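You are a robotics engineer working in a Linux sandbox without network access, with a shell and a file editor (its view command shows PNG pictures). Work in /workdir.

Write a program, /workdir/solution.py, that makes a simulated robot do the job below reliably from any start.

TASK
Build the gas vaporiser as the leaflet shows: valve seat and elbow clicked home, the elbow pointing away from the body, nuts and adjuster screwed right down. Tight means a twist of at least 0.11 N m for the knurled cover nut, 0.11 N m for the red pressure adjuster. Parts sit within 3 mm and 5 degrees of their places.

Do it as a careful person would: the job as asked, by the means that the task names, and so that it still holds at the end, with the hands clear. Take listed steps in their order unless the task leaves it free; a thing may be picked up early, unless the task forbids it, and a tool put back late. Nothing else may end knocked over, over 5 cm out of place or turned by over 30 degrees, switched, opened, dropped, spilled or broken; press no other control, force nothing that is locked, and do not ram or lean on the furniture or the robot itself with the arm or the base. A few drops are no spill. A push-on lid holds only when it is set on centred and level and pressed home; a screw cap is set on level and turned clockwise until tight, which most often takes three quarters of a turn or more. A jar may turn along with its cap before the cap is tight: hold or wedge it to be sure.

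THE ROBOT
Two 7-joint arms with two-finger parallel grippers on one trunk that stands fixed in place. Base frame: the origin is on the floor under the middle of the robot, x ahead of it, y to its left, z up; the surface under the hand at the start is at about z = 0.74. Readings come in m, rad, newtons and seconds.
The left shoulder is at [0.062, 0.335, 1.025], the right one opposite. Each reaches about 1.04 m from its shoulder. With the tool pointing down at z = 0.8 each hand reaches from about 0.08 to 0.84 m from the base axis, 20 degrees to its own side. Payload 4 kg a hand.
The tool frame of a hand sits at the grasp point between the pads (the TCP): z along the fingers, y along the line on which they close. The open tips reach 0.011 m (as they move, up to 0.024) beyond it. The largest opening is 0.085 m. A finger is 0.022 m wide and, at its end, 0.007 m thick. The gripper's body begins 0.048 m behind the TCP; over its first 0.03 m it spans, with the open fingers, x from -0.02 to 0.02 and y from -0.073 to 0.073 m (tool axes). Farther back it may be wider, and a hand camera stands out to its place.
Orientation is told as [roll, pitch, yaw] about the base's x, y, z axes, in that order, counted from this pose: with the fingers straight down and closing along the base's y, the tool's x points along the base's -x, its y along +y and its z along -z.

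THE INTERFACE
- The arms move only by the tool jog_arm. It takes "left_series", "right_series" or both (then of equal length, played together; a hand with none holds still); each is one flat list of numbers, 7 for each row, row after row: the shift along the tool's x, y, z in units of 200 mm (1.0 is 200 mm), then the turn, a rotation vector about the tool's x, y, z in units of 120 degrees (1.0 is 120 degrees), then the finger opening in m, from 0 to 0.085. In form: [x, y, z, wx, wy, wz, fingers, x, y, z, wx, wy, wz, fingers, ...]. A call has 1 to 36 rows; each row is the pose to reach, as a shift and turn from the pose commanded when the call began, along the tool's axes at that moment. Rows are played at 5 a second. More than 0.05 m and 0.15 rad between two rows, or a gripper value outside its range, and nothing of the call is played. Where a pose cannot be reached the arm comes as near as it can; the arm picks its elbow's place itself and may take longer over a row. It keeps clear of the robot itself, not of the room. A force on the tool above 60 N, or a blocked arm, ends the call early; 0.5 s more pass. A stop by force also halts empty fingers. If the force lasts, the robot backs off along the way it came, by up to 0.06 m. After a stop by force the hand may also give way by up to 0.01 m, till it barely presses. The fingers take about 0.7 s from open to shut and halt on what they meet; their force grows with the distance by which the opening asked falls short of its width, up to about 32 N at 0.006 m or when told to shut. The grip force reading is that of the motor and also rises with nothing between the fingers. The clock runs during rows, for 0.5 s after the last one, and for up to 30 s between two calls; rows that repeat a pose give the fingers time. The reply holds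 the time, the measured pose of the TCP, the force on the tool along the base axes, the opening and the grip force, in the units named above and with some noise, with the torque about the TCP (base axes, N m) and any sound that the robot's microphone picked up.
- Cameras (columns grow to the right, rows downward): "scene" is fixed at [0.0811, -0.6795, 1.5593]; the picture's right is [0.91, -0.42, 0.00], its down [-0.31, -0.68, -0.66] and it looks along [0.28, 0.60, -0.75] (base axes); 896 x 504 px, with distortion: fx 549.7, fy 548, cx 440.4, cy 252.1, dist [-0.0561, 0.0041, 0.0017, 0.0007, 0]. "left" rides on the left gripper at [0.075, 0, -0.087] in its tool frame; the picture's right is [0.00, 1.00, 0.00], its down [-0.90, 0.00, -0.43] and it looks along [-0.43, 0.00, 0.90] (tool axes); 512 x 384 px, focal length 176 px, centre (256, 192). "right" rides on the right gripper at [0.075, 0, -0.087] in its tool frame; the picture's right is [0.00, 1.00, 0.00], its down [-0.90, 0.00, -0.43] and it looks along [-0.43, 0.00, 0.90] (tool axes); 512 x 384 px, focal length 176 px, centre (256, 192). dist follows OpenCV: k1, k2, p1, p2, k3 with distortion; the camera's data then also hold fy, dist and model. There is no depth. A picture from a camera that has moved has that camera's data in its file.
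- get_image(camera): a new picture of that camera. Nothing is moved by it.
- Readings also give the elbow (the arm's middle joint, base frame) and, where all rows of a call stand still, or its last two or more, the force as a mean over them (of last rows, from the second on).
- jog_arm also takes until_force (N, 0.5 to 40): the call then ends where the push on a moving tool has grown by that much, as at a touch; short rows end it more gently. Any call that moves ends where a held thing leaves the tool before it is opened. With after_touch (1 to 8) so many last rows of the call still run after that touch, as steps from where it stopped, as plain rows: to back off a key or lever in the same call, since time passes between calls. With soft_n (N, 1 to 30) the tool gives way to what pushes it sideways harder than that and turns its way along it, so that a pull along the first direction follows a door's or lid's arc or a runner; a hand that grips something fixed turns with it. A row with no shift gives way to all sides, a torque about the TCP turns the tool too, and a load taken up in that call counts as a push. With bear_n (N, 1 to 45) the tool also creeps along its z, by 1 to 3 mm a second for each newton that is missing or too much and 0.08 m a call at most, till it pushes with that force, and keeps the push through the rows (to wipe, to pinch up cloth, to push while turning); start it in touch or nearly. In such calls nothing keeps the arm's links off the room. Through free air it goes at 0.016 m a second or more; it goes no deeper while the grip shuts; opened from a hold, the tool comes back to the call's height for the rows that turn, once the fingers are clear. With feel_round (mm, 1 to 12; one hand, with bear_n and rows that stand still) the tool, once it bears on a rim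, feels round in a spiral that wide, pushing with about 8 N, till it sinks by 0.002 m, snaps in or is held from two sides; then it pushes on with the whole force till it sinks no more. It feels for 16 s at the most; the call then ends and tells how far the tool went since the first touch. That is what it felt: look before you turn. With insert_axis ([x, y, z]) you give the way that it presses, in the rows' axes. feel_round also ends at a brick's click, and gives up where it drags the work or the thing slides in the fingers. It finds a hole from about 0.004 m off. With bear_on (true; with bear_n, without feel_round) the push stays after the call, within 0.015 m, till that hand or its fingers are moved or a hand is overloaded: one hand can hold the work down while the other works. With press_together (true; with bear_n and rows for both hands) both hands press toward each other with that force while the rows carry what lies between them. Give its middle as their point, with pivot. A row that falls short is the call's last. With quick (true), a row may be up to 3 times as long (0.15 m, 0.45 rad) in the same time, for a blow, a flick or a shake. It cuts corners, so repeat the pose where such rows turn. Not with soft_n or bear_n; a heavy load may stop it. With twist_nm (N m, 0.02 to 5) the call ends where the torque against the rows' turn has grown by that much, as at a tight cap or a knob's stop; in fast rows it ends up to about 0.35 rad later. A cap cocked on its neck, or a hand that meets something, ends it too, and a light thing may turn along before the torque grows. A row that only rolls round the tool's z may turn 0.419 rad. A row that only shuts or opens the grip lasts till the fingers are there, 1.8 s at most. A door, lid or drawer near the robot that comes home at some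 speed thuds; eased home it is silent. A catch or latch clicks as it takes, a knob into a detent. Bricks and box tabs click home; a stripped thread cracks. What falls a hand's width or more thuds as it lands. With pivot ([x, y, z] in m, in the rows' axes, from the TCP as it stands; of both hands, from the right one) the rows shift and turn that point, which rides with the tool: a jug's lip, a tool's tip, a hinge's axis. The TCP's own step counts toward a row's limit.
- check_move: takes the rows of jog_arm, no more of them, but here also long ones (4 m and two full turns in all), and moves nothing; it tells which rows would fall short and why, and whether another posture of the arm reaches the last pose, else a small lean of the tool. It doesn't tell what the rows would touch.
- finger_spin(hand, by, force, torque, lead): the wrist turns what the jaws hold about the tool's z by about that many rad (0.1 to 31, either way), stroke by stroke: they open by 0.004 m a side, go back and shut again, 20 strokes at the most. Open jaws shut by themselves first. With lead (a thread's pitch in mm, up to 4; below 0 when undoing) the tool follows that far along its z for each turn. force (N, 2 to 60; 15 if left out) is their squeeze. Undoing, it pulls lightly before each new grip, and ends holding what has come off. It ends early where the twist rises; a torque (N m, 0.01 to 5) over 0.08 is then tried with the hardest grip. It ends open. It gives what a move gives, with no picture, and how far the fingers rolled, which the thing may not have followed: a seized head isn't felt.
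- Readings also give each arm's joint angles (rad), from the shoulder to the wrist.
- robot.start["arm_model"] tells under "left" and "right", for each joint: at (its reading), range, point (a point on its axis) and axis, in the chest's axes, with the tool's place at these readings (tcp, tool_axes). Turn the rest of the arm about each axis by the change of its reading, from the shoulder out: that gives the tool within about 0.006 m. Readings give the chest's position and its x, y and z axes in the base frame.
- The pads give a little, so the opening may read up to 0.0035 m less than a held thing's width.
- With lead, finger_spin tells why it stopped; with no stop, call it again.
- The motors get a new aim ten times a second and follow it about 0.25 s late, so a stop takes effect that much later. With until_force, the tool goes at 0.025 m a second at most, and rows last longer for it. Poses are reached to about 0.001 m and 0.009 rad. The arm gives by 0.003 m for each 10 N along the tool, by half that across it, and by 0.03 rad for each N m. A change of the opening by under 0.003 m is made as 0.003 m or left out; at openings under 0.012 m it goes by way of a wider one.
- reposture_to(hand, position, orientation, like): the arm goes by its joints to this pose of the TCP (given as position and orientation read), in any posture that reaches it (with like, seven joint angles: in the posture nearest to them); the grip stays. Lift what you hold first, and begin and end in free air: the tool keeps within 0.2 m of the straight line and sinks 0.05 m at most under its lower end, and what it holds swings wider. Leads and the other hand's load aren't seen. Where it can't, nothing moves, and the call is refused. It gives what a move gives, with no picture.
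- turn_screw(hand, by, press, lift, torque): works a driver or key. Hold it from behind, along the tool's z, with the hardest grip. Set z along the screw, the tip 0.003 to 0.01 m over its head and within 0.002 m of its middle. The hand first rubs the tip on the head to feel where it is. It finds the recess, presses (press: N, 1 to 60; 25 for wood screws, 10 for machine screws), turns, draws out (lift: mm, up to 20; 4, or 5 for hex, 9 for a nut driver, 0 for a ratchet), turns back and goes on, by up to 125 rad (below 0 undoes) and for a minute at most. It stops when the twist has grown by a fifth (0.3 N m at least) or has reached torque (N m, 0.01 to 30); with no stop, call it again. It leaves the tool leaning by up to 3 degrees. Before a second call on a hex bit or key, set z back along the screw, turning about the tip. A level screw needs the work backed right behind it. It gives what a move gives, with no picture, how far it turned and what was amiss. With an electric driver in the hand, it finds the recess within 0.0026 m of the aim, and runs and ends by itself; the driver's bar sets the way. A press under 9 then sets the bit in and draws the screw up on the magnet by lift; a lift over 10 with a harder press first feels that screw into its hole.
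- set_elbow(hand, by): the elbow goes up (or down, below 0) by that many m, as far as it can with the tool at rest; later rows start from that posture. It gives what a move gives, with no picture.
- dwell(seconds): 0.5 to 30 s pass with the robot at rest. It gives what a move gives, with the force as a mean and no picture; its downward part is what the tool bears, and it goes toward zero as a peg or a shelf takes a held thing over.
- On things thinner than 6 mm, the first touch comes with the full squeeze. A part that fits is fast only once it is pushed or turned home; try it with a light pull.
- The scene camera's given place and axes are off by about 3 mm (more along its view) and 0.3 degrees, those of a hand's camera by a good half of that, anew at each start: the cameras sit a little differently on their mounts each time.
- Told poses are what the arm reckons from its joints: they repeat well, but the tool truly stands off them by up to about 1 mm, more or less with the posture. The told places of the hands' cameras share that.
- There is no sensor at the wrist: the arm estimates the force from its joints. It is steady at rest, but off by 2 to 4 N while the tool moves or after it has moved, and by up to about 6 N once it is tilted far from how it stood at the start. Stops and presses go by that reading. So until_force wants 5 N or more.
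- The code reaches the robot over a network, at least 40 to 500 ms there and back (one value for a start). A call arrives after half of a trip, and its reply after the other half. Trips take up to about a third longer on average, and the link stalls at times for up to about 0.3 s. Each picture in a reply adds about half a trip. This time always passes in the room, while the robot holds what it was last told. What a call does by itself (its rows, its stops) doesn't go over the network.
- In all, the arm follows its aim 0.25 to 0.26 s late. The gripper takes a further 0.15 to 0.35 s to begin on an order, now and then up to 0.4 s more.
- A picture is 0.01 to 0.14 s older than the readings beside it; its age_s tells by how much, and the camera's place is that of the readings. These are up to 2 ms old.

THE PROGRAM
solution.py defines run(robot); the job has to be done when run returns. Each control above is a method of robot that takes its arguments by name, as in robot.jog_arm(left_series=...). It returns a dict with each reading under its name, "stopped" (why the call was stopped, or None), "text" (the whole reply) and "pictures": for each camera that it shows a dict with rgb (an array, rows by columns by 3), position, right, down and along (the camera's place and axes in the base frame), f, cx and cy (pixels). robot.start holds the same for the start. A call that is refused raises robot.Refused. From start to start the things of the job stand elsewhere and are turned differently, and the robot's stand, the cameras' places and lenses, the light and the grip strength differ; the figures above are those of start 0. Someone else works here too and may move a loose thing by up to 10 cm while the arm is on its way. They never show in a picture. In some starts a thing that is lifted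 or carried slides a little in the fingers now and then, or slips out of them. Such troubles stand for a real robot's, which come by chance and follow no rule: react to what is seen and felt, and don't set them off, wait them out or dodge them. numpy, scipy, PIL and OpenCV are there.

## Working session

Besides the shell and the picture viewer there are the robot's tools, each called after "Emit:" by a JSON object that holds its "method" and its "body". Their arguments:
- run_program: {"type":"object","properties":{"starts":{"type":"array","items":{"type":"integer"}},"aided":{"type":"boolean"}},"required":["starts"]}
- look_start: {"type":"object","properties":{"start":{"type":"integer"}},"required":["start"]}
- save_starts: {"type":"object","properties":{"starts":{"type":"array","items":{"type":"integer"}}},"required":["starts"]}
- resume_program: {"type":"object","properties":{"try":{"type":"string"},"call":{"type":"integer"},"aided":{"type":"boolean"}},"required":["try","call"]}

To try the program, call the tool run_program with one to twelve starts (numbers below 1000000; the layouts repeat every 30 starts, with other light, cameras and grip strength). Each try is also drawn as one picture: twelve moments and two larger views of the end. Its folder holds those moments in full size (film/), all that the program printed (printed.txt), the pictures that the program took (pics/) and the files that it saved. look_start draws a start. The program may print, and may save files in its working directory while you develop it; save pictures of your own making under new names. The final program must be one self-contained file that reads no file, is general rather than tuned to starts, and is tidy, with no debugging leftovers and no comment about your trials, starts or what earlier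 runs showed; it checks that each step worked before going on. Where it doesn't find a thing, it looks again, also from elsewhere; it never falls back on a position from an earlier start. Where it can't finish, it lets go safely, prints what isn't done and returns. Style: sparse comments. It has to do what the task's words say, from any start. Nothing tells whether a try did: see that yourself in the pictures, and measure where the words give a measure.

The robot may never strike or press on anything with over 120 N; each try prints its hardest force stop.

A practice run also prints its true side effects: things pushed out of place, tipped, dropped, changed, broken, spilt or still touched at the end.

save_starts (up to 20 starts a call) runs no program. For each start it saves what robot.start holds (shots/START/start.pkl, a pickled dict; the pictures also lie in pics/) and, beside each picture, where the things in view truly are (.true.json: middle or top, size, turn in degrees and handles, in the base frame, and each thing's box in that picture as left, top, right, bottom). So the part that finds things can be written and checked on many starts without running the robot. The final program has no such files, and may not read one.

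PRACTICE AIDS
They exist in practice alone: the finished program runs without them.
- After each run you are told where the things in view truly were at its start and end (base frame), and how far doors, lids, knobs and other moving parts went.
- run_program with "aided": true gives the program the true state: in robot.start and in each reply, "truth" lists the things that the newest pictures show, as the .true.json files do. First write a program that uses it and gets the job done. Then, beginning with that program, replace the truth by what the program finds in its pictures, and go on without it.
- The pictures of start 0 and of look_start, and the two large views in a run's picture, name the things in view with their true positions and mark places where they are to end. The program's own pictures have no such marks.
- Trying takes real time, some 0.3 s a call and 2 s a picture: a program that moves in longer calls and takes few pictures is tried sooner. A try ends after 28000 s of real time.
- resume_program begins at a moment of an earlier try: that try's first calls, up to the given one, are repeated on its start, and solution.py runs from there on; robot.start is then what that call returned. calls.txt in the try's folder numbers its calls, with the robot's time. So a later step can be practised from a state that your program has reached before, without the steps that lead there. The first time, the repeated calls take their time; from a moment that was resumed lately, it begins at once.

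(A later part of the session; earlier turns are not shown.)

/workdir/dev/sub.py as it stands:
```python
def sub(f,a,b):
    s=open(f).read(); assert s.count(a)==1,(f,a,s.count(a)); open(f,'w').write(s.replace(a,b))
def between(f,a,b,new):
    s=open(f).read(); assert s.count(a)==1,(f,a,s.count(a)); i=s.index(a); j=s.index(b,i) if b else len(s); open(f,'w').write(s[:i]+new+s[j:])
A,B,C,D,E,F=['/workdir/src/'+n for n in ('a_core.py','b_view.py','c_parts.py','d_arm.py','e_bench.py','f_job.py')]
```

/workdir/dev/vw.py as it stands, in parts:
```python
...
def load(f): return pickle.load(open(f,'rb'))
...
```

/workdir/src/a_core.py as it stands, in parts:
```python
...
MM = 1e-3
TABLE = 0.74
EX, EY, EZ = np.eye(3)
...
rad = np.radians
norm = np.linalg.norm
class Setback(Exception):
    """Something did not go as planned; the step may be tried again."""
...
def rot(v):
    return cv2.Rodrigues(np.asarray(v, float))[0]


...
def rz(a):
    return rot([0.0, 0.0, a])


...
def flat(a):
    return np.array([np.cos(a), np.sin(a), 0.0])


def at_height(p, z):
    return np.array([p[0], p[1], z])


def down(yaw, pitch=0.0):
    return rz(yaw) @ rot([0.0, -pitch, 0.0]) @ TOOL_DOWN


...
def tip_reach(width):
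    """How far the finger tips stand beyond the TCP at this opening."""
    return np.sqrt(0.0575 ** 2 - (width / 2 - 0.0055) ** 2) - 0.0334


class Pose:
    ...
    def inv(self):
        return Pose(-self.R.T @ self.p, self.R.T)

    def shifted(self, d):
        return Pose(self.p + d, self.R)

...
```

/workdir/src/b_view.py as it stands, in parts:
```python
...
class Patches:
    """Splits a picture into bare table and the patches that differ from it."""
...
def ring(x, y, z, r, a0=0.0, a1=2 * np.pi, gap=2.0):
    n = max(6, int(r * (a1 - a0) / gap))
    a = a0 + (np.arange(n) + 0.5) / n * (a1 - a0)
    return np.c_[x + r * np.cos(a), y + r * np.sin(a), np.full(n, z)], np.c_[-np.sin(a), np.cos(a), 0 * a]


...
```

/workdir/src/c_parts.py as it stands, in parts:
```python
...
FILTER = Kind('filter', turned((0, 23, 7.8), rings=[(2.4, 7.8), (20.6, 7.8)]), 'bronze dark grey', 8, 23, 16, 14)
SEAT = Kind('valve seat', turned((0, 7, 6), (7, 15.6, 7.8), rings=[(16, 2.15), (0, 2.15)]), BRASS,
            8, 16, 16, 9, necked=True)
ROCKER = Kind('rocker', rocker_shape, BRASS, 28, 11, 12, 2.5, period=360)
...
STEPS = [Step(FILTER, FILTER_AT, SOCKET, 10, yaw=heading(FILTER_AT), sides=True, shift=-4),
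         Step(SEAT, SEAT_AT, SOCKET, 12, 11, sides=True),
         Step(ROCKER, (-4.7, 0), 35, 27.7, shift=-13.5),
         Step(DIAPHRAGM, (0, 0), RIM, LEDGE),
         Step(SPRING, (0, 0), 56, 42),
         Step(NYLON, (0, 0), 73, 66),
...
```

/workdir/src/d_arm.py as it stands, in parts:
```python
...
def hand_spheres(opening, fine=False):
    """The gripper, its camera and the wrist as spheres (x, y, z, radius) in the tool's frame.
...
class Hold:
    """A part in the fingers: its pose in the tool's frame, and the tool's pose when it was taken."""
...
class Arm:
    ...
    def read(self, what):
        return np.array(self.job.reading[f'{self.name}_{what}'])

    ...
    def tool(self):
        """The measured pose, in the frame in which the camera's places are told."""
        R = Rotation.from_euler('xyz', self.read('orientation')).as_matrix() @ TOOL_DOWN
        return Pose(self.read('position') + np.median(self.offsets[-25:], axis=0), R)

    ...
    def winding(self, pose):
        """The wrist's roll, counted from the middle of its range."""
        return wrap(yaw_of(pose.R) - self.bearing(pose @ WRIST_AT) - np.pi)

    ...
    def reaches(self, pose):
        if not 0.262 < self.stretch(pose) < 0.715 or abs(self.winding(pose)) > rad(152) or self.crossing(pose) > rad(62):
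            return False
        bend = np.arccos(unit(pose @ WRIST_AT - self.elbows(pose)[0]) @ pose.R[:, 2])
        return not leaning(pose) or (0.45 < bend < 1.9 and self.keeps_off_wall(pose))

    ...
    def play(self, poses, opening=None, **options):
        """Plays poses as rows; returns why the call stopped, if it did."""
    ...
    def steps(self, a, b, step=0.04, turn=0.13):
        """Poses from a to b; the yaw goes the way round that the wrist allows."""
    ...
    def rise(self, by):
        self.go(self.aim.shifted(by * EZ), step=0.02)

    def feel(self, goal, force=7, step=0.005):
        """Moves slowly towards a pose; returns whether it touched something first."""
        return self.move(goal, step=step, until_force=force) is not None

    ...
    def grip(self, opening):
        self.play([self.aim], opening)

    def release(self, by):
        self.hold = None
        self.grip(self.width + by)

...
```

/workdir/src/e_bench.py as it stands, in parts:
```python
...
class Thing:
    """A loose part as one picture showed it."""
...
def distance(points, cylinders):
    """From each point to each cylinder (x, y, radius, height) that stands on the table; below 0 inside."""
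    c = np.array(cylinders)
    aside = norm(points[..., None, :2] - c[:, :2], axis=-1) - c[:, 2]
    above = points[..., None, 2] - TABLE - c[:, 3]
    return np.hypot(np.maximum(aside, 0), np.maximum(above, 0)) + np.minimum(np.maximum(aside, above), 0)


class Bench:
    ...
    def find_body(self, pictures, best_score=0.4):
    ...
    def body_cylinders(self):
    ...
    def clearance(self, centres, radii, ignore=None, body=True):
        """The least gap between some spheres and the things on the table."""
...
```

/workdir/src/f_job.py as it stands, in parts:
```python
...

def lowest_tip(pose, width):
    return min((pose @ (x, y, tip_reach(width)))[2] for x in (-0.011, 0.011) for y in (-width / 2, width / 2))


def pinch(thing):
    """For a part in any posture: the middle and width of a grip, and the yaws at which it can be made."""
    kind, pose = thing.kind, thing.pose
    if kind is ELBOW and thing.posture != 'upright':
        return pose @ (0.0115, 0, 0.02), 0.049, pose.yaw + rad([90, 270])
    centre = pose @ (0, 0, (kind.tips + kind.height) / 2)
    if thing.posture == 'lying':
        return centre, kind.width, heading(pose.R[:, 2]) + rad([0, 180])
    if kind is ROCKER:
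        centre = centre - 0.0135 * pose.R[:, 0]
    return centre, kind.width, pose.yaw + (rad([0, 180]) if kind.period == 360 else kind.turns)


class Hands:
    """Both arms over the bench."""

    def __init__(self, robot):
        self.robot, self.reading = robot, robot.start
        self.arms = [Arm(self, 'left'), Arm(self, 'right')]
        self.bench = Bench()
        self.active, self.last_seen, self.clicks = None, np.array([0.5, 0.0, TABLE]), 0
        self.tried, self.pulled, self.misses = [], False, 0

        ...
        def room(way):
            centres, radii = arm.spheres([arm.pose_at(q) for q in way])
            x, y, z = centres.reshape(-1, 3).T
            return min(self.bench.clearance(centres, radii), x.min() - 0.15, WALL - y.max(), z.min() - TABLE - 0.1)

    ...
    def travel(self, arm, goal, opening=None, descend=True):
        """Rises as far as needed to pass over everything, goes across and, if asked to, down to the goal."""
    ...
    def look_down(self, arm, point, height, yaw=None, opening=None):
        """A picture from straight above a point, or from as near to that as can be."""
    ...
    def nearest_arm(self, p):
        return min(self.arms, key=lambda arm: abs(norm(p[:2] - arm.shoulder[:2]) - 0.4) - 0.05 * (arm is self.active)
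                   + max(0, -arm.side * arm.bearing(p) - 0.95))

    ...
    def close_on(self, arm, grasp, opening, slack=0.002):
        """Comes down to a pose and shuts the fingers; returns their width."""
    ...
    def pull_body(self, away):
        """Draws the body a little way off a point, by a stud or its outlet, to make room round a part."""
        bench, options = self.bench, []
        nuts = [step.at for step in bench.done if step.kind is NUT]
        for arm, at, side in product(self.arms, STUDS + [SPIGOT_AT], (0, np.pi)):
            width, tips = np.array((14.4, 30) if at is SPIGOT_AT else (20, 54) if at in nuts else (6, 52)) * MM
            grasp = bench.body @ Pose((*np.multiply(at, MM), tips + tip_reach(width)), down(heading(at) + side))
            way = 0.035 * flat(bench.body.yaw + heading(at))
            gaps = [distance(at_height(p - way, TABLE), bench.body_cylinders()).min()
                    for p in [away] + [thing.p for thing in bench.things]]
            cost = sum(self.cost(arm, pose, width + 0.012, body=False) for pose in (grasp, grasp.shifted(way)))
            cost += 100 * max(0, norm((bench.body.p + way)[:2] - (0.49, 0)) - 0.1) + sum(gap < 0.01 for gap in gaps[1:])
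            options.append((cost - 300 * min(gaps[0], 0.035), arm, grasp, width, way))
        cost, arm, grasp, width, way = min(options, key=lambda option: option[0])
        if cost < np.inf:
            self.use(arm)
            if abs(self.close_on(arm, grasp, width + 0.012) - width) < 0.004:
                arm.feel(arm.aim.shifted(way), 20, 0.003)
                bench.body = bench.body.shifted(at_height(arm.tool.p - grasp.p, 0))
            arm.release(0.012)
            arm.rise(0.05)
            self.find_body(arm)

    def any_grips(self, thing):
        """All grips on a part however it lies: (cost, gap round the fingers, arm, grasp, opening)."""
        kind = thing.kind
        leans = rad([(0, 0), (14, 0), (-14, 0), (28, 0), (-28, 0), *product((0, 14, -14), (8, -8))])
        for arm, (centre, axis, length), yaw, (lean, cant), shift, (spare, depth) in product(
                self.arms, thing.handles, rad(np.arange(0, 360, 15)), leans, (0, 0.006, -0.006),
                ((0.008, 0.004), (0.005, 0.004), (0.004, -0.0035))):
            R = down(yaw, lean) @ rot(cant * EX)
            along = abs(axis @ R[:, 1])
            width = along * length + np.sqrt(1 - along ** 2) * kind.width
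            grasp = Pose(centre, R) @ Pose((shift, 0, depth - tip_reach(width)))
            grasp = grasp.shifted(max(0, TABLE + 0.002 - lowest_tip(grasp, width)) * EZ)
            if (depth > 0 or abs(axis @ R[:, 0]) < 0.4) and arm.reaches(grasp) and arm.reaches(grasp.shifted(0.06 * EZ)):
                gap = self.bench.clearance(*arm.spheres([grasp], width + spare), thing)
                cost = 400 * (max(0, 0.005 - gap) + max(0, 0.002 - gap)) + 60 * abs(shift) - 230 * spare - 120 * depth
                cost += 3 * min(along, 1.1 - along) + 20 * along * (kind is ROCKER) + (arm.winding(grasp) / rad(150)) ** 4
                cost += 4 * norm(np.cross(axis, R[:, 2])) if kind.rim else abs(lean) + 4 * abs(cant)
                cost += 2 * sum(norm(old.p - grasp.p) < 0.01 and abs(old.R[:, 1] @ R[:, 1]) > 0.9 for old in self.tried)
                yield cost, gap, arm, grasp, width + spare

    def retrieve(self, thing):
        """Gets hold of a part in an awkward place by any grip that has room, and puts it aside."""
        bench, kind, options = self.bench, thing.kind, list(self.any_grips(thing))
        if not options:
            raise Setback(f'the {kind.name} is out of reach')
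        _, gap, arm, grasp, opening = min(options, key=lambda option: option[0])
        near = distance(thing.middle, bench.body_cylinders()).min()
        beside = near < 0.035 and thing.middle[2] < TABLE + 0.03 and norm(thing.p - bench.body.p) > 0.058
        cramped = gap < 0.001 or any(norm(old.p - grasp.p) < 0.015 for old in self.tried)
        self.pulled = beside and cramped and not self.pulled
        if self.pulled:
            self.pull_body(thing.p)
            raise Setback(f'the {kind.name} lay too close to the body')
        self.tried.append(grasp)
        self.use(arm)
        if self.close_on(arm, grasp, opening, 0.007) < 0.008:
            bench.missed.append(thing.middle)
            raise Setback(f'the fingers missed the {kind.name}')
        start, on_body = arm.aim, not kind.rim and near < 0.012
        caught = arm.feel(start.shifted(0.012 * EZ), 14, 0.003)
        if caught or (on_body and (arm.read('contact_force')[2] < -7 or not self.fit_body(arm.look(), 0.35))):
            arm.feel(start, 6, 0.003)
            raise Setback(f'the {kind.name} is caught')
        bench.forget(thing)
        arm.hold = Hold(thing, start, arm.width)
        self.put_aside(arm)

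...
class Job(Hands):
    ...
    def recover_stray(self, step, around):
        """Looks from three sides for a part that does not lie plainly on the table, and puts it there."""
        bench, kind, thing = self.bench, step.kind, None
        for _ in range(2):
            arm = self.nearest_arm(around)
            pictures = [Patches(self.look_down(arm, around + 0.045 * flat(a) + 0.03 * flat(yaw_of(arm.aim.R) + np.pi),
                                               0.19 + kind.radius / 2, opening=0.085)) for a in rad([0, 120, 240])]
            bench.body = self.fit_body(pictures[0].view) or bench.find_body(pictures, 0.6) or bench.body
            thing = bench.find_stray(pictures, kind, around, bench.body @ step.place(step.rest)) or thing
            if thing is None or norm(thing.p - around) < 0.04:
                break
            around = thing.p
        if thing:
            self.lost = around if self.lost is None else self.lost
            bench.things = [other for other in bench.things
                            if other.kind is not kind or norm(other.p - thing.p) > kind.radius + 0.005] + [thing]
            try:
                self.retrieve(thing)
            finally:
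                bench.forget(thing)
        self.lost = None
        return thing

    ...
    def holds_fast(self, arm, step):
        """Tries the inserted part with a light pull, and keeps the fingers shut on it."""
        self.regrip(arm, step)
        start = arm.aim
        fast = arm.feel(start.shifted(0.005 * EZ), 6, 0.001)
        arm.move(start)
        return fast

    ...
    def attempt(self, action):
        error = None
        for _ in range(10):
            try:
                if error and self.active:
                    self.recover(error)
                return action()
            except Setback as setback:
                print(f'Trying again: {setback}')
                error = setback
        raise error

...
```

```bash
cd /workdir && python - <<'E'
exec(open('dev/sub.py').read())
between(F,"    def any_grips(self, thing):","        self.tried.append(grasp)",'''    def room_round(self, thing, poses, *openings):
        """The least gap between the hand, its fingers taken at their true shape, and all but the given part."""
        local = np.vstack([hand_spheres(opening, fine=True) for opening in openings])
        return self.bench.clearance(np.array([pose @ local[:, :3] for pose in poses]), local[:, 3], thing)

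    def arm_for(self, pose):
        arms = [arm for arm in self.arms if arm.reaches(pose) and arm.reaches(pose.shifted(0.06 * EZ))]
        return min(arms, key=lambda arm: abs(arm.winding(pose)), default=None)

    def drag(self, thing):
        """Presses on a cramped part with the shut fingers and draws it to where there is more room."""
        middle, half = thing.middle, thing.kind.width / 2
        walls = [c for c in self.bench.body_cylinders() if TABLE + c[3] > middle[2] - half + 0.004]

        def gain(way):
            before, midway, after = (distance(thing.p + k * way, walls).min() for k in (0, 0.5, 1))
            return after - before if midway > before - 0.0005 else 0

        ways = [length * flat(angle) for length in (0.007, 0.013) for angle in rad(np.arange(0, 360, 20))]
        options = [(norm(offset) / 3 - gain(way), way, Pose(middle + half * EZ, down(yaw)) @ Pose((*offset, -tip_reach(0))))
                   for way in ways if walls and gain(way) > 0.002
                   for offset in product((0, 0.007, -0.007), (0, 0.003, -0.003)) for yaw in rad(np.arange(0, 360, 20))]
        for _, way, start in sorted(options, key=lambda option: option[0]):
            arm = self.arm_for(start)
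            if arm and self.room_round(thing, [start.shifted(k * way) for k in (0, 0.5, 1)], 0) > 0.001:
                self.use(arm)
                self.travel(arm, start, 0, descend=False)
                arm.grip(0)
                if arm.feel(start.shifted(-0.006 * EZ), 6, 0.003):
                    arm.play([arm.aim] * 4 + arm.steps(arm.aim, arm.aim.shifted(way), 0.0015), bear_n=7)
                arm.rise(0.05)
                return True
        return False

    def best_grip(self, thing):
        """The surest grip that has room: the gap round the fingers, the arm, its pose and its opening."""
        best, least = None, np.inf
        for cost, grasp, opening, shut in sorted(any_grips(thing), key=lambda grip: grip[0]):
            arm = self.arm_for(grasp) if cost < least else None
            if arm:
                gap = self.room_round(thing, [grasp], opening, shut)
                cost += 250 * max(0, 0.004 - gap) + 2500 * max(0, 0.0012 - gap) + (arm.winding(grasp) / rad(150)) ** 4
                cost += 2 * sum(norm(old.p - grasp.p) < 0.01 and abs(old.R[:, 1] @ grasp.R[:, 1]) > 0.9 for old in self.tried)
                if cost < least:
                    best, least = (gap, arm, grasp, opening), cost
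        if best is None:
            raise Setback(f'the {thing.kind.name} is out of reach')
        return best

    def retrieve(self, thing):
        """Gets hold of a part in an awkward place, after making room if need be, and puts it aside."""
        bench, kind = self.bench, thing.kind
        gap, arm, grasp, opening = self.best_grip(thing)
        near = distance(thing.middle, bench.body_cylinders()).min()
        beside = near < 0.035 and thing.middle[2] < TABLE + 0.03 and norm(thing.p - bench.body.p) > 0.058
        on_body = near < 0.02 and not kind.rim
        cramped = (gap < 0.0005 or any(norm(old.p - grasp.p) < 0.015 for old in self.tried)) and not self.made_room
        self.made_room = cramped and (self.pull_body(thing.p) if beside else on_body and self.drag(thing))
        if self.made_room:
            raise Setback(f'there was no room round the {kind.name}')
''')
sub(F,"        start, on_body = arm.aim, not kind.rim and near < 0.012\n","        start = arm.aim\n")
sub(F,"""        arm.hold = Hold(thing, start, arm.width)
""","""        arm.hold, self.tried = Hold(thing, start, arm.width), []
""")
sub(F,"self.tried, self.pulled, self.misses = [], False, 0","self.tried, self.made_room, self.misses = [], False, 0")
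sub(F,"""        if cost < np.inf:
            self.use(arm)
            if abs(self.close_on(arm, grasp, width + 0.012) - width) < 0.004:
                arm.feel(arm.aim.shifted(way), 20, 0.003)
                bench.body = bench.body.shifted(at_height(arm.tool.p - grasp.p, 0))
            arm.release(0.012)
            arm.rise(0.05)
            self.find_body(arm)
""","""        if cost == np.inf:
            return False
        self.use(arm)
        if abs(self.close_on(arm, grasp, width + 0.012) - width) < 0.004:
            arm.feel(arm.aim.shifted(way), 20, 0.003)
            bench.body = bench.body.shifted(at_height(arm.tool.p - grasp.p, 0))
        arm.release(0.012)
        arm.rise(0.05)
        self.find_body(arm)
        return True
""")
sub(F,"class Hands:",'''def any_grips(thing):
    """All grips on a part however it lies: their cost, the tool's pose, its opening and its width when shut."""
    kind = thing.kind
    leans = rad([(0, 0), (14, 0), (-14, 0), (28, 0), (-28, 0), *product((0, 14, -14), (8, -8))])
    for (centre, axis, length), yaw, (lean, cant) in product(thing.handles, rad(np.arange(0, 360, 15)), leans):
        R = down(yaw, lean) @ rot(cant * EX)
        along = abs(axis @ R[:, 1])
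        width, shut = along * length + np.sqrt(1 - along ** 2) * kind.width, length if along > 0.7 else kind.width
        cost = 3 * min(along, 1.1 - along) + 20 * along * (kind is ROCKER)
        cost += 4 * norm(np.cross(axis, R[:, 2])) if kind.rim else abs(lean) + 4 * abs(cant)
        depths = (4, 1, -3.5) if abs(axis @ R[:, 0]) < 0.4 else (4, 1)
        for shift, spare, depth in np.array(list(product((0, 4, -4, 8, -8), (8, 5, 3.5), depths))) * MM:
            grasp = Pose(centre, R) @ Pose((shift, 0, depth - tip_reach(width)))
            grasp = grasp.shifted(max(0, TABLE + 0.002 - lowest_tip(grasp, width)) * EZ)
            yield cost + (shift / 0.008) ** 2 - 300 * spare - 150 * depth, grasp, width + spare, shut


class Hands:''')
sub(F,"""            arm = self.nearest_arm(around)
            pictures = [Patches(self.look_down(arm, around + 0.045""","""            arm = self.nearest_arm(around)
            spot = bench.body.p if bench.stage == 'empty' and norm(around - bench.body.p) < 0.05 else around
            pictures = [Patches(self.look_down(arm, spot + 0.045""")
sub(F,"        error = None\n        for _ in range(10):","        error = None\n        for _ in range(14):")
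E
cat > /tmp/t2.py <<'E'
exec(open('/workdir/dev/stray.py').read())
import time
class R:
    start=pickle.load(open(sorted(glob.glob('/workdir/shots/*/start.pkl'))[0],'rb')); Refused=Exception
j=Job(R); b=j.bench; b.body=Pose((0.5,0.05,TABLE),rz(rad(-90)))
class Done(Exception): pass
def use(arm): raise Done
j.use=use
rng=np.random.default_rng(int(sys.argv[1]))
def mk(kind,x,y,tilt,yaw):
    Rm=rz(yaw)@rot(tilt*EY); z=8+(kind.height/MM/2 if tilt!=np.pi/2 else 8)+0.5
    pose=b.body@Pose(np.array([x,y,z])*MM-Rm@(0,0,kind.height/2),Rm)
    spot=Pose(at_height(pose@(0,0,kind.height/2),TABLE))
    t=Thing.__new__(Thing); t.kind,t.posture,t.p,t.pose,t.score=kind,'astray',spot.p,pose,.8; t.original=t
    return t
n=0
while n<int(sys.argv[2]):
    kind=SEAT if rng.random()<0.6 else FILTER; b.done=STEPS[:1] if kind is SEAT else []
    r=rng.uniform(28,40); a=rng.uniform(0,6.3); tilt=np.pi/2*(rng.random()<0.7)
    t=mk(kind,r*np.cos(a),r*np.sin(a),tilt,rng.uniform(0,6.3))
    P=t.pose@(np.vstack([ring(0,0,z,7.8)[0] for z in (0,8,kind.height/MM)])*MM)
    W=[c for c in b.body_cylinders() if c[3]>0.01]; d=distance(P*(1,1,0),W).min()
    if d<-0.0002 or d>0.003: continue
    n+=1; b.things=[t]; t0=time.time(); gap,arm,grasp,opening=j.best_grip(t); t1=time.time()
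    try: dr=j.drag(t) if gap<0.0012 else '-'
    except Done: dr=True
    c=grasp.inv()@t.middle
    print(kind.name[-4:],f"r{r:.0f} a{np.degrees(a):.0f} {'ly' if tilt else 'up'} gap{gap/MM:.1f} w{opening/MM:.0f} lean{np.degrees(np.arccos(-grasp.R[2,2])):.0f} shift{c[0]/MM:.0f} depth{(tip_reach(opening)-c[2])/MM:.0f} along{abs(t.pose.R[:,2]@grasp.R[:,1]):.1f} {t1-t0:.0f}s drag {dr} {time.time()-t1:.0f}s",flush=True)
E
(timeout 400 python /tmp/t2.py 1 14 > /tmp/o1 2>&1 & timeout 400 python /tmp/t2.py 2 14 > /tmp/o2 2>&1; wait); cat /tmp/o1 /tmp/o2
```

```text
seat r29 a225 up gap2.9 w24 lean0 shift-4 depth-4 along0.0 12s drag - 0s
seat r34 a272 ly gap2.0 w29 lean0 shift-8 depth0 along0.4 26s drag - 0s
seat r38 a311 up gap1.1 w21 lean14 shift-8 depth-4 along0.0 45s drag True 2s
seat r34 a323 ly gap1.2 w30 lean14 shift-8 depth0 along0.9 20s drag - 0s
seat r36 a332 up gap1.8 w24 lean0 shift-8 depth1 along0.0 13s drag - 0s
lter r31 a277 ly gap1.1 w25 lean0 shift-4 depth1 along0.3 29s drag False 0s
seat r29 a229 ly gap-0.5 w29 lean8 shift-4 depth1 along0.4 41s drag True 0s
lter r32 a277 ly gap1.1 w36 lean14 shift-8 depth0 along0.8 27s drag False 0s
lter r32 a232 ly gap1.8 w32 lean0 shift-8 depth-4 along1.0 20s drag - 0s
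lter r36 a131 up gap1.8 w24 lean0 shift8 depth1 along0.0 12s drag - 0s
seat r33 a286 ly gap2.1 w29 lean0 shift-8 depth0 along0.4 23s drag - 0s
lter r36 a305 up gap1.0 w24 lean0 shift-8 depth4 along0.0 16s drag True 4s
seat r28 a24 up gap-1.7 w24 lean14 shift8 depth-4 along0.0 53s drag True 0s
lter r32 a273 ly gap0.5 w33 lean0 shift-8 depth0 along0.5 40s drag True 0s
lter r30 a20 ly gap0.1 w32 lean8 shift8 depth1 along0.7 43s drag True 0s
seat r34 a214 up gap3.0 w24 lean0 shift-8 depth-4 along0.0 22s drag - 0s
seat r30 a218 ly gap-0.6 w30 lean8 shift-4 depth0 along0.6 38s drag True 0s
seat r34 a2 ly gap0.1 w24 lean0 shift-4 depth-4 along1.0 35s drag True 0s
lter r38 a19 up gap1.2 w24 lean14 shift8 depth-4 along0.0 39s drag True 1s
seat r31 a224 ly gap0.5 w22 lean0 shift-4 depth-4 along1.0 36s drag True 0s
seat r34 a295 ly gap1.0 w31 lean0 shift-8 depth0 along0.8 32s drag True 0s
lter r31 a231 ly gap-0.5 w28 lean8 shift-4 depth1 along0.2 36s drag False 0s
lter r37 a267 up gap1.2 w24 lean0 shift-8 depth4 along0.0 12s drag - 0s
seat r33 a107 ly gap-3.5 w24 lean14 shift8 depth1 along1.0 42s drag True 0s
seat r34 a245 ly gap3.0 w24 lean0 shift-8 depth-4 along1.0 18s drag - 0s
lter r31 a258 ly gap-0.1 w31 lean14 shift-4 depth1 along0.7 39s drag False 0s
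```

```bash
cd /workdir && python - <<'E'
exec(open('dev/sub.py').read())
between(F,"    def best_grip(self, thing):","    def retrieve(self, thing):",'''    def best_grip(self, thing):
        """The surest grip that has room: its cost, the gap round the fingers, the arm, its pose and its opening."""
        def tightness(gap):
            return 250 * max(0, 0.004 - gap) + 2500 * max(0, 0.0012 - gap)

        best, body = (np.inf,), np.array(self.bench.body_cylinders())
        for cost, grasp, opening, shut in sorted(any_grips(thing), key=lambda grip: grip[0]):
            if cost >= best[0]:
                break
            hopeful = cost + tightness(distance(tip_corners(grasp, opening, 0.007), body).min()) < best[0]
            arm = hopeful and self.arm_for(grasp)
            if arm:
                gap = self.room_round(thing, [grasp], opening, shut)
                tries = sum(norm(old.p - grasp.p) < 0.01 and abs(old.R[:, 1] @ grasp.R[:, 1]) > 0.9 for old in self.tried)
                cost += tightness(gap) + (arm.winding(grasp) / rad(150)) ** 4 + 2 * tries
                best = (cost, gap, arm, grasp, opening) if cost < best[0] else best
        if best[0] == np.inf:
            raise Setback(f'the {thing.kind.name} is out of reach')
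        return best

''')
between(F,"def lowest_tip(pose, width):","def pinch(thing):",'''def tip_corners(pose, width, thickness=0.0):
    return pose @ [(x, side * (width / 2 + thickness), tip_reach(width)) for x in (-0.011, 0.011) for side in (1, -1)]


def lowest_tip(pose, width):
    return tip_corners(pose, width)[:, 2].min()


''')
sub(F,"        gap, arm, grasp, opening = self.best_grip(thing)\n","        cost, gap, arm, grasp, opening = self.best_grip(thing)\n")
between(F,"        cramped = (gap < 0.0005 or any(","        if self.made_room:",'''        cramped = gap < 0.0005 or any(norm(old.p - grasp.p) < 0.015 for old in self.tried)
        if self.made_room:
            self.made_room = False
        elif beside:
            self.made_room = cramped and self.pull_body(thing.p)
        else:
            self.made_room = on_body and (cramped or cost > 3) and self.drag(thing)
''')
sub(F,"yield cost + (shift / 0.008) ** 2 - 300 * spare - 150 * depth, grasp, width + spare, shut","yield cost + (shift / 0.008) ** 2 + 3 - 300 * spare - 150 * depth, grasp, width + spare, shut")
sub(E,"""    c = np.array(cylinders)
    aside = norm(points[..., None, :2] - c[:, :2], axis=-1) - c[:, 2]
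    above = points[..., None, 2] - TABLE - c[:, 3]
    return np.hypot(np.maximum(aside, 0), np.maximum(above, 0)) + np.minimum(np.maximum(aside, above), 0)
""","""    x, y, radius, height = np.transpose(cylinders)
    aside = np.sqrt((points[..., :1] - x) ** 2 + (points[..., 1:2] - y) ** 2) - radius
    above = points[..., 2:] - TABLE - height
    return np.where((aside > 0) & (above > 0), np.sqrt(aside ** 2 + above ** 2), np.maximum(aside, above))
""")
E
sed -i 's/gap,arm,grasp,opening=j.best_grip/cost,gap,arm,grasp,opening=j.best_grip/; s/if gap<0.0012 else/if gap<0.0005 or cost>3 else/; s/} gap{gap/} c{cost:.1f} gap{gap/' /tmp/t2.py
(timeout 400 python /tmp/t2.py 1 14 > /tmp/o1 2>&1 & timeout 400 python /tmp/t2.py 2 14 > /tmp/o2 2>&1; wait); cat /tmp/o1 /tmp/o2
```

```text
seat r29 a225 up c1.7 gap2.9 w24 lean0 shift-4 depth-4 along0.0 1s drag - 0s
seat r34 a272 ly c3.3 gap2.0 w29 lean0 shift-8 depth0 along0.4 2s drag True 1s
seat r38 a311 up c4.2 gap1.1 w21 lean14 shift-8 depth-4 along0.0 3s drag True 1s
seat r34 a323 ly c3.0 gap1.2 w30 lean14 shift-8 depth0 along0.9 1s drag True 0s
seat r36 a332 up c2.0 gap1.8 w24 lean0 shift-8 depth1 along0.0 1s drag - 0s
lter r31 a277 ly c3.8 gap1.1 w25 lean0 shift-4 depth1 along0.3 2s drag False 0s
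seat r29 a229 ly c7.8 gap-0.5 w29 lean8 shift-4 depth1 along0.4 3s drag True 0s
lter r32 a277 ly c3.5 gap1.1 w36 lean14 shift-8 depth0 along0.8 3s drag False 0s
lter r32 a232 ly c3.0 gap1.8 w32 lean0 shift-8 depth-4 along1.0 1s drag - 0s
lter r36 a131 up c2.0 gap1.8 w24 lean0 shift8 depth1 along0.0 1s drag - 0s
seat r33 a286 ly c3.2 gap2.1 w29 lean0 shift-8 depth0 along0.4 2s drag True 0s
lter r36 a305 up c2.2 gap1.0 w24 lean0 shift-8 depth4 along0.0 1s drag - 0s
seat r28 a24 up c10.9 gap-1.7 w24 lean14 shift8 depth-4 along0.0 7s drag True 0s
lter r32 a273 ly c5.7 gap0.5 w33 lean0 shift-8 depth0 along0.5 3s drag True 0s
lter r30 a20 ly c8.0 gap0.1 w32 lean8 shift8 depth1 along0.7 3s drag True 0s
seat r34 a214 up c2.4 gap3.0 w24 lean0 shift-8 depth-4 along0.0 1s drag - 0s
seat r30 a218 ly c8.4 gap-0.6 w30 lean8 shift-4 depth0 along0.6 3s drag True 0s
seat r34 a2 ly c6.3 gap0.1 w24 lean0 shift-4 depth-4 along1.0 2s drag True 1s
lter r38 a19 up c3.2 gap1.2 w24 lean14 shift8 depth-4 along0.0 2s drag True 1s
seat r31 a224 ly c5.7 gap0.5 w22 lean0 shift-4 depth-4 along1.0 2s drag True 0s
seat r34 a295 ly c3.9 gap1.0 w31 lean0 shift-8 depth0 along0.8 1s drag True 0s
lter r31 a231 ly c7.3 gap-0.5 w28 lean8 shift-4 depth1 along0.2 2s drag False 0s
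lter r37 a267 up c1.7 gap1.2 w24 lean0 shift-8 depth4 along0.0 1s drag - 0s
seat r33 a107 ly c15.7 gap-3.5 w24 lean14 shift8 depth1 along1.0 8s drag True 0s
seat r34 a245 ly c2.7 gap3.0 w24 lean0 shift-8 depth-4 along1.0 1s drag - 0s
lter r31 a258 ly c7.7 gap-0.1 w31 lean14 shift-4 depth1 along0.7 3s drag False 0s
seat r33 a263 ly c3.6 gap1.1 w28 lean16 shift-4 depth-4 along1.0 2s drag True 0s
lter r32 a133 ly c6.1 gap0.6 w29 lean0 shift8 depth-4 along1.0 2s drag False 0s
```

```bash
cd /workdir; ls; ls src dev keep; awk 'length>125 {print FILENAME": "FNR": "length}' src/*.py; wc -l src/*.py; cat dev/x_cham.py; cat dev/mk.sh
```

```text
dev
keep
pics
runs
shots
solution.py
src
src_old
start0
v
dev:
base.py
e1.py
e10.py
e2.py
e3.py
e4.py
e5.py
e6.py
e7.py
e8.py
e9.py
geo.py
inner.py
ins.py
job0.py
last.py
log.py
m.py
mk.sh
off.py
p.sh
post.py
quick.py
sd.py
show.py
sm.sh
stray.py
sub.py
t1.py
t10.py
t11.py
t12.py
t13.py
t14.py
t15.py
t16.py
t17.py
t2.py
t3.py
t4.py
t5.py
t6.py
t7.py
t8.py
t9.py
tr.sh
vw.py
x_cham.py
x_drop.py
x_elb.py
x_post.py
x_rock.py

keep:
v1.py
v2.py
v3.py

src:
a_core.py
b_view.py
c_parts.py
d_arm.py
e_bench.py
f_job.py
   111 src/a_core.py
   277 src/b_view.py
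   158 src/c_parts.py
   258 src/d_arm.py
   357 src/e_bench.py
   880 src/f_job.py
  2041 total
# forced drops into the open chamber
STEPS[:]=STEPS[:3]
_insert=Job.insert; rng=np.random.default_rng(); N={}; COUNT={FILTER:1,SEAT:4,ROCKER:3}
def insert(j,arm,step):
    b=j.bench
    if N.get(step,0)<COUNT[step.kind]:
        N[step]=N.get(step,0)+1
        turn=min(step.turns,key=lambda turn:j.placing_cost(arm,step,turn,arm.hold.pose.inv()))
        yaw=yaw_of((b.body@step.place(0,turn)@arm.hold.pose.inv()).R)
        for _ in range(200):
            p=b.body.p+0.045*np.sqrt(rng.uniform(0.15,1))*flat(rng.uniform(0,6.3))
            goal=Pose(at_height(p,TABLE+0.103),down(yaw+rng.uniform(-0.7,0.7)))
            goal=goal.shifted(at_height(goal.p-goal@arm.hold.pose.p,0))
            if arm.reaches(goal): break
        j.travel(arm,goal,descend=False); arm.hold,h=None,arm.hold; arm.grip(h.width+0.02); arm.grip(0); arm.hold=h
        log('NOTE forced drop at',mm(b.body.inv()@p))
        raise Dropped('forced',arm.tool.p)
    return _insert(j,arm,step)
Job.insert=insert
def attempt(j,action):
    error=None; n=0
    while n<10:
        try:
            if error and j.active: j.recover(error)
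            return action()
        except Setback as s:
            log('Trying again:',s); error=s; n=0 if str(s)=='forced' else n+1
    raise error
Job.attempt=attempt
#!/bin/bash
cd /workdir; cat src/[a-y]_*.py "$@" > solution.py; python -c "exec(open('solution.py').read().replace(\"open('log.txt','w')\",'None'))"
```

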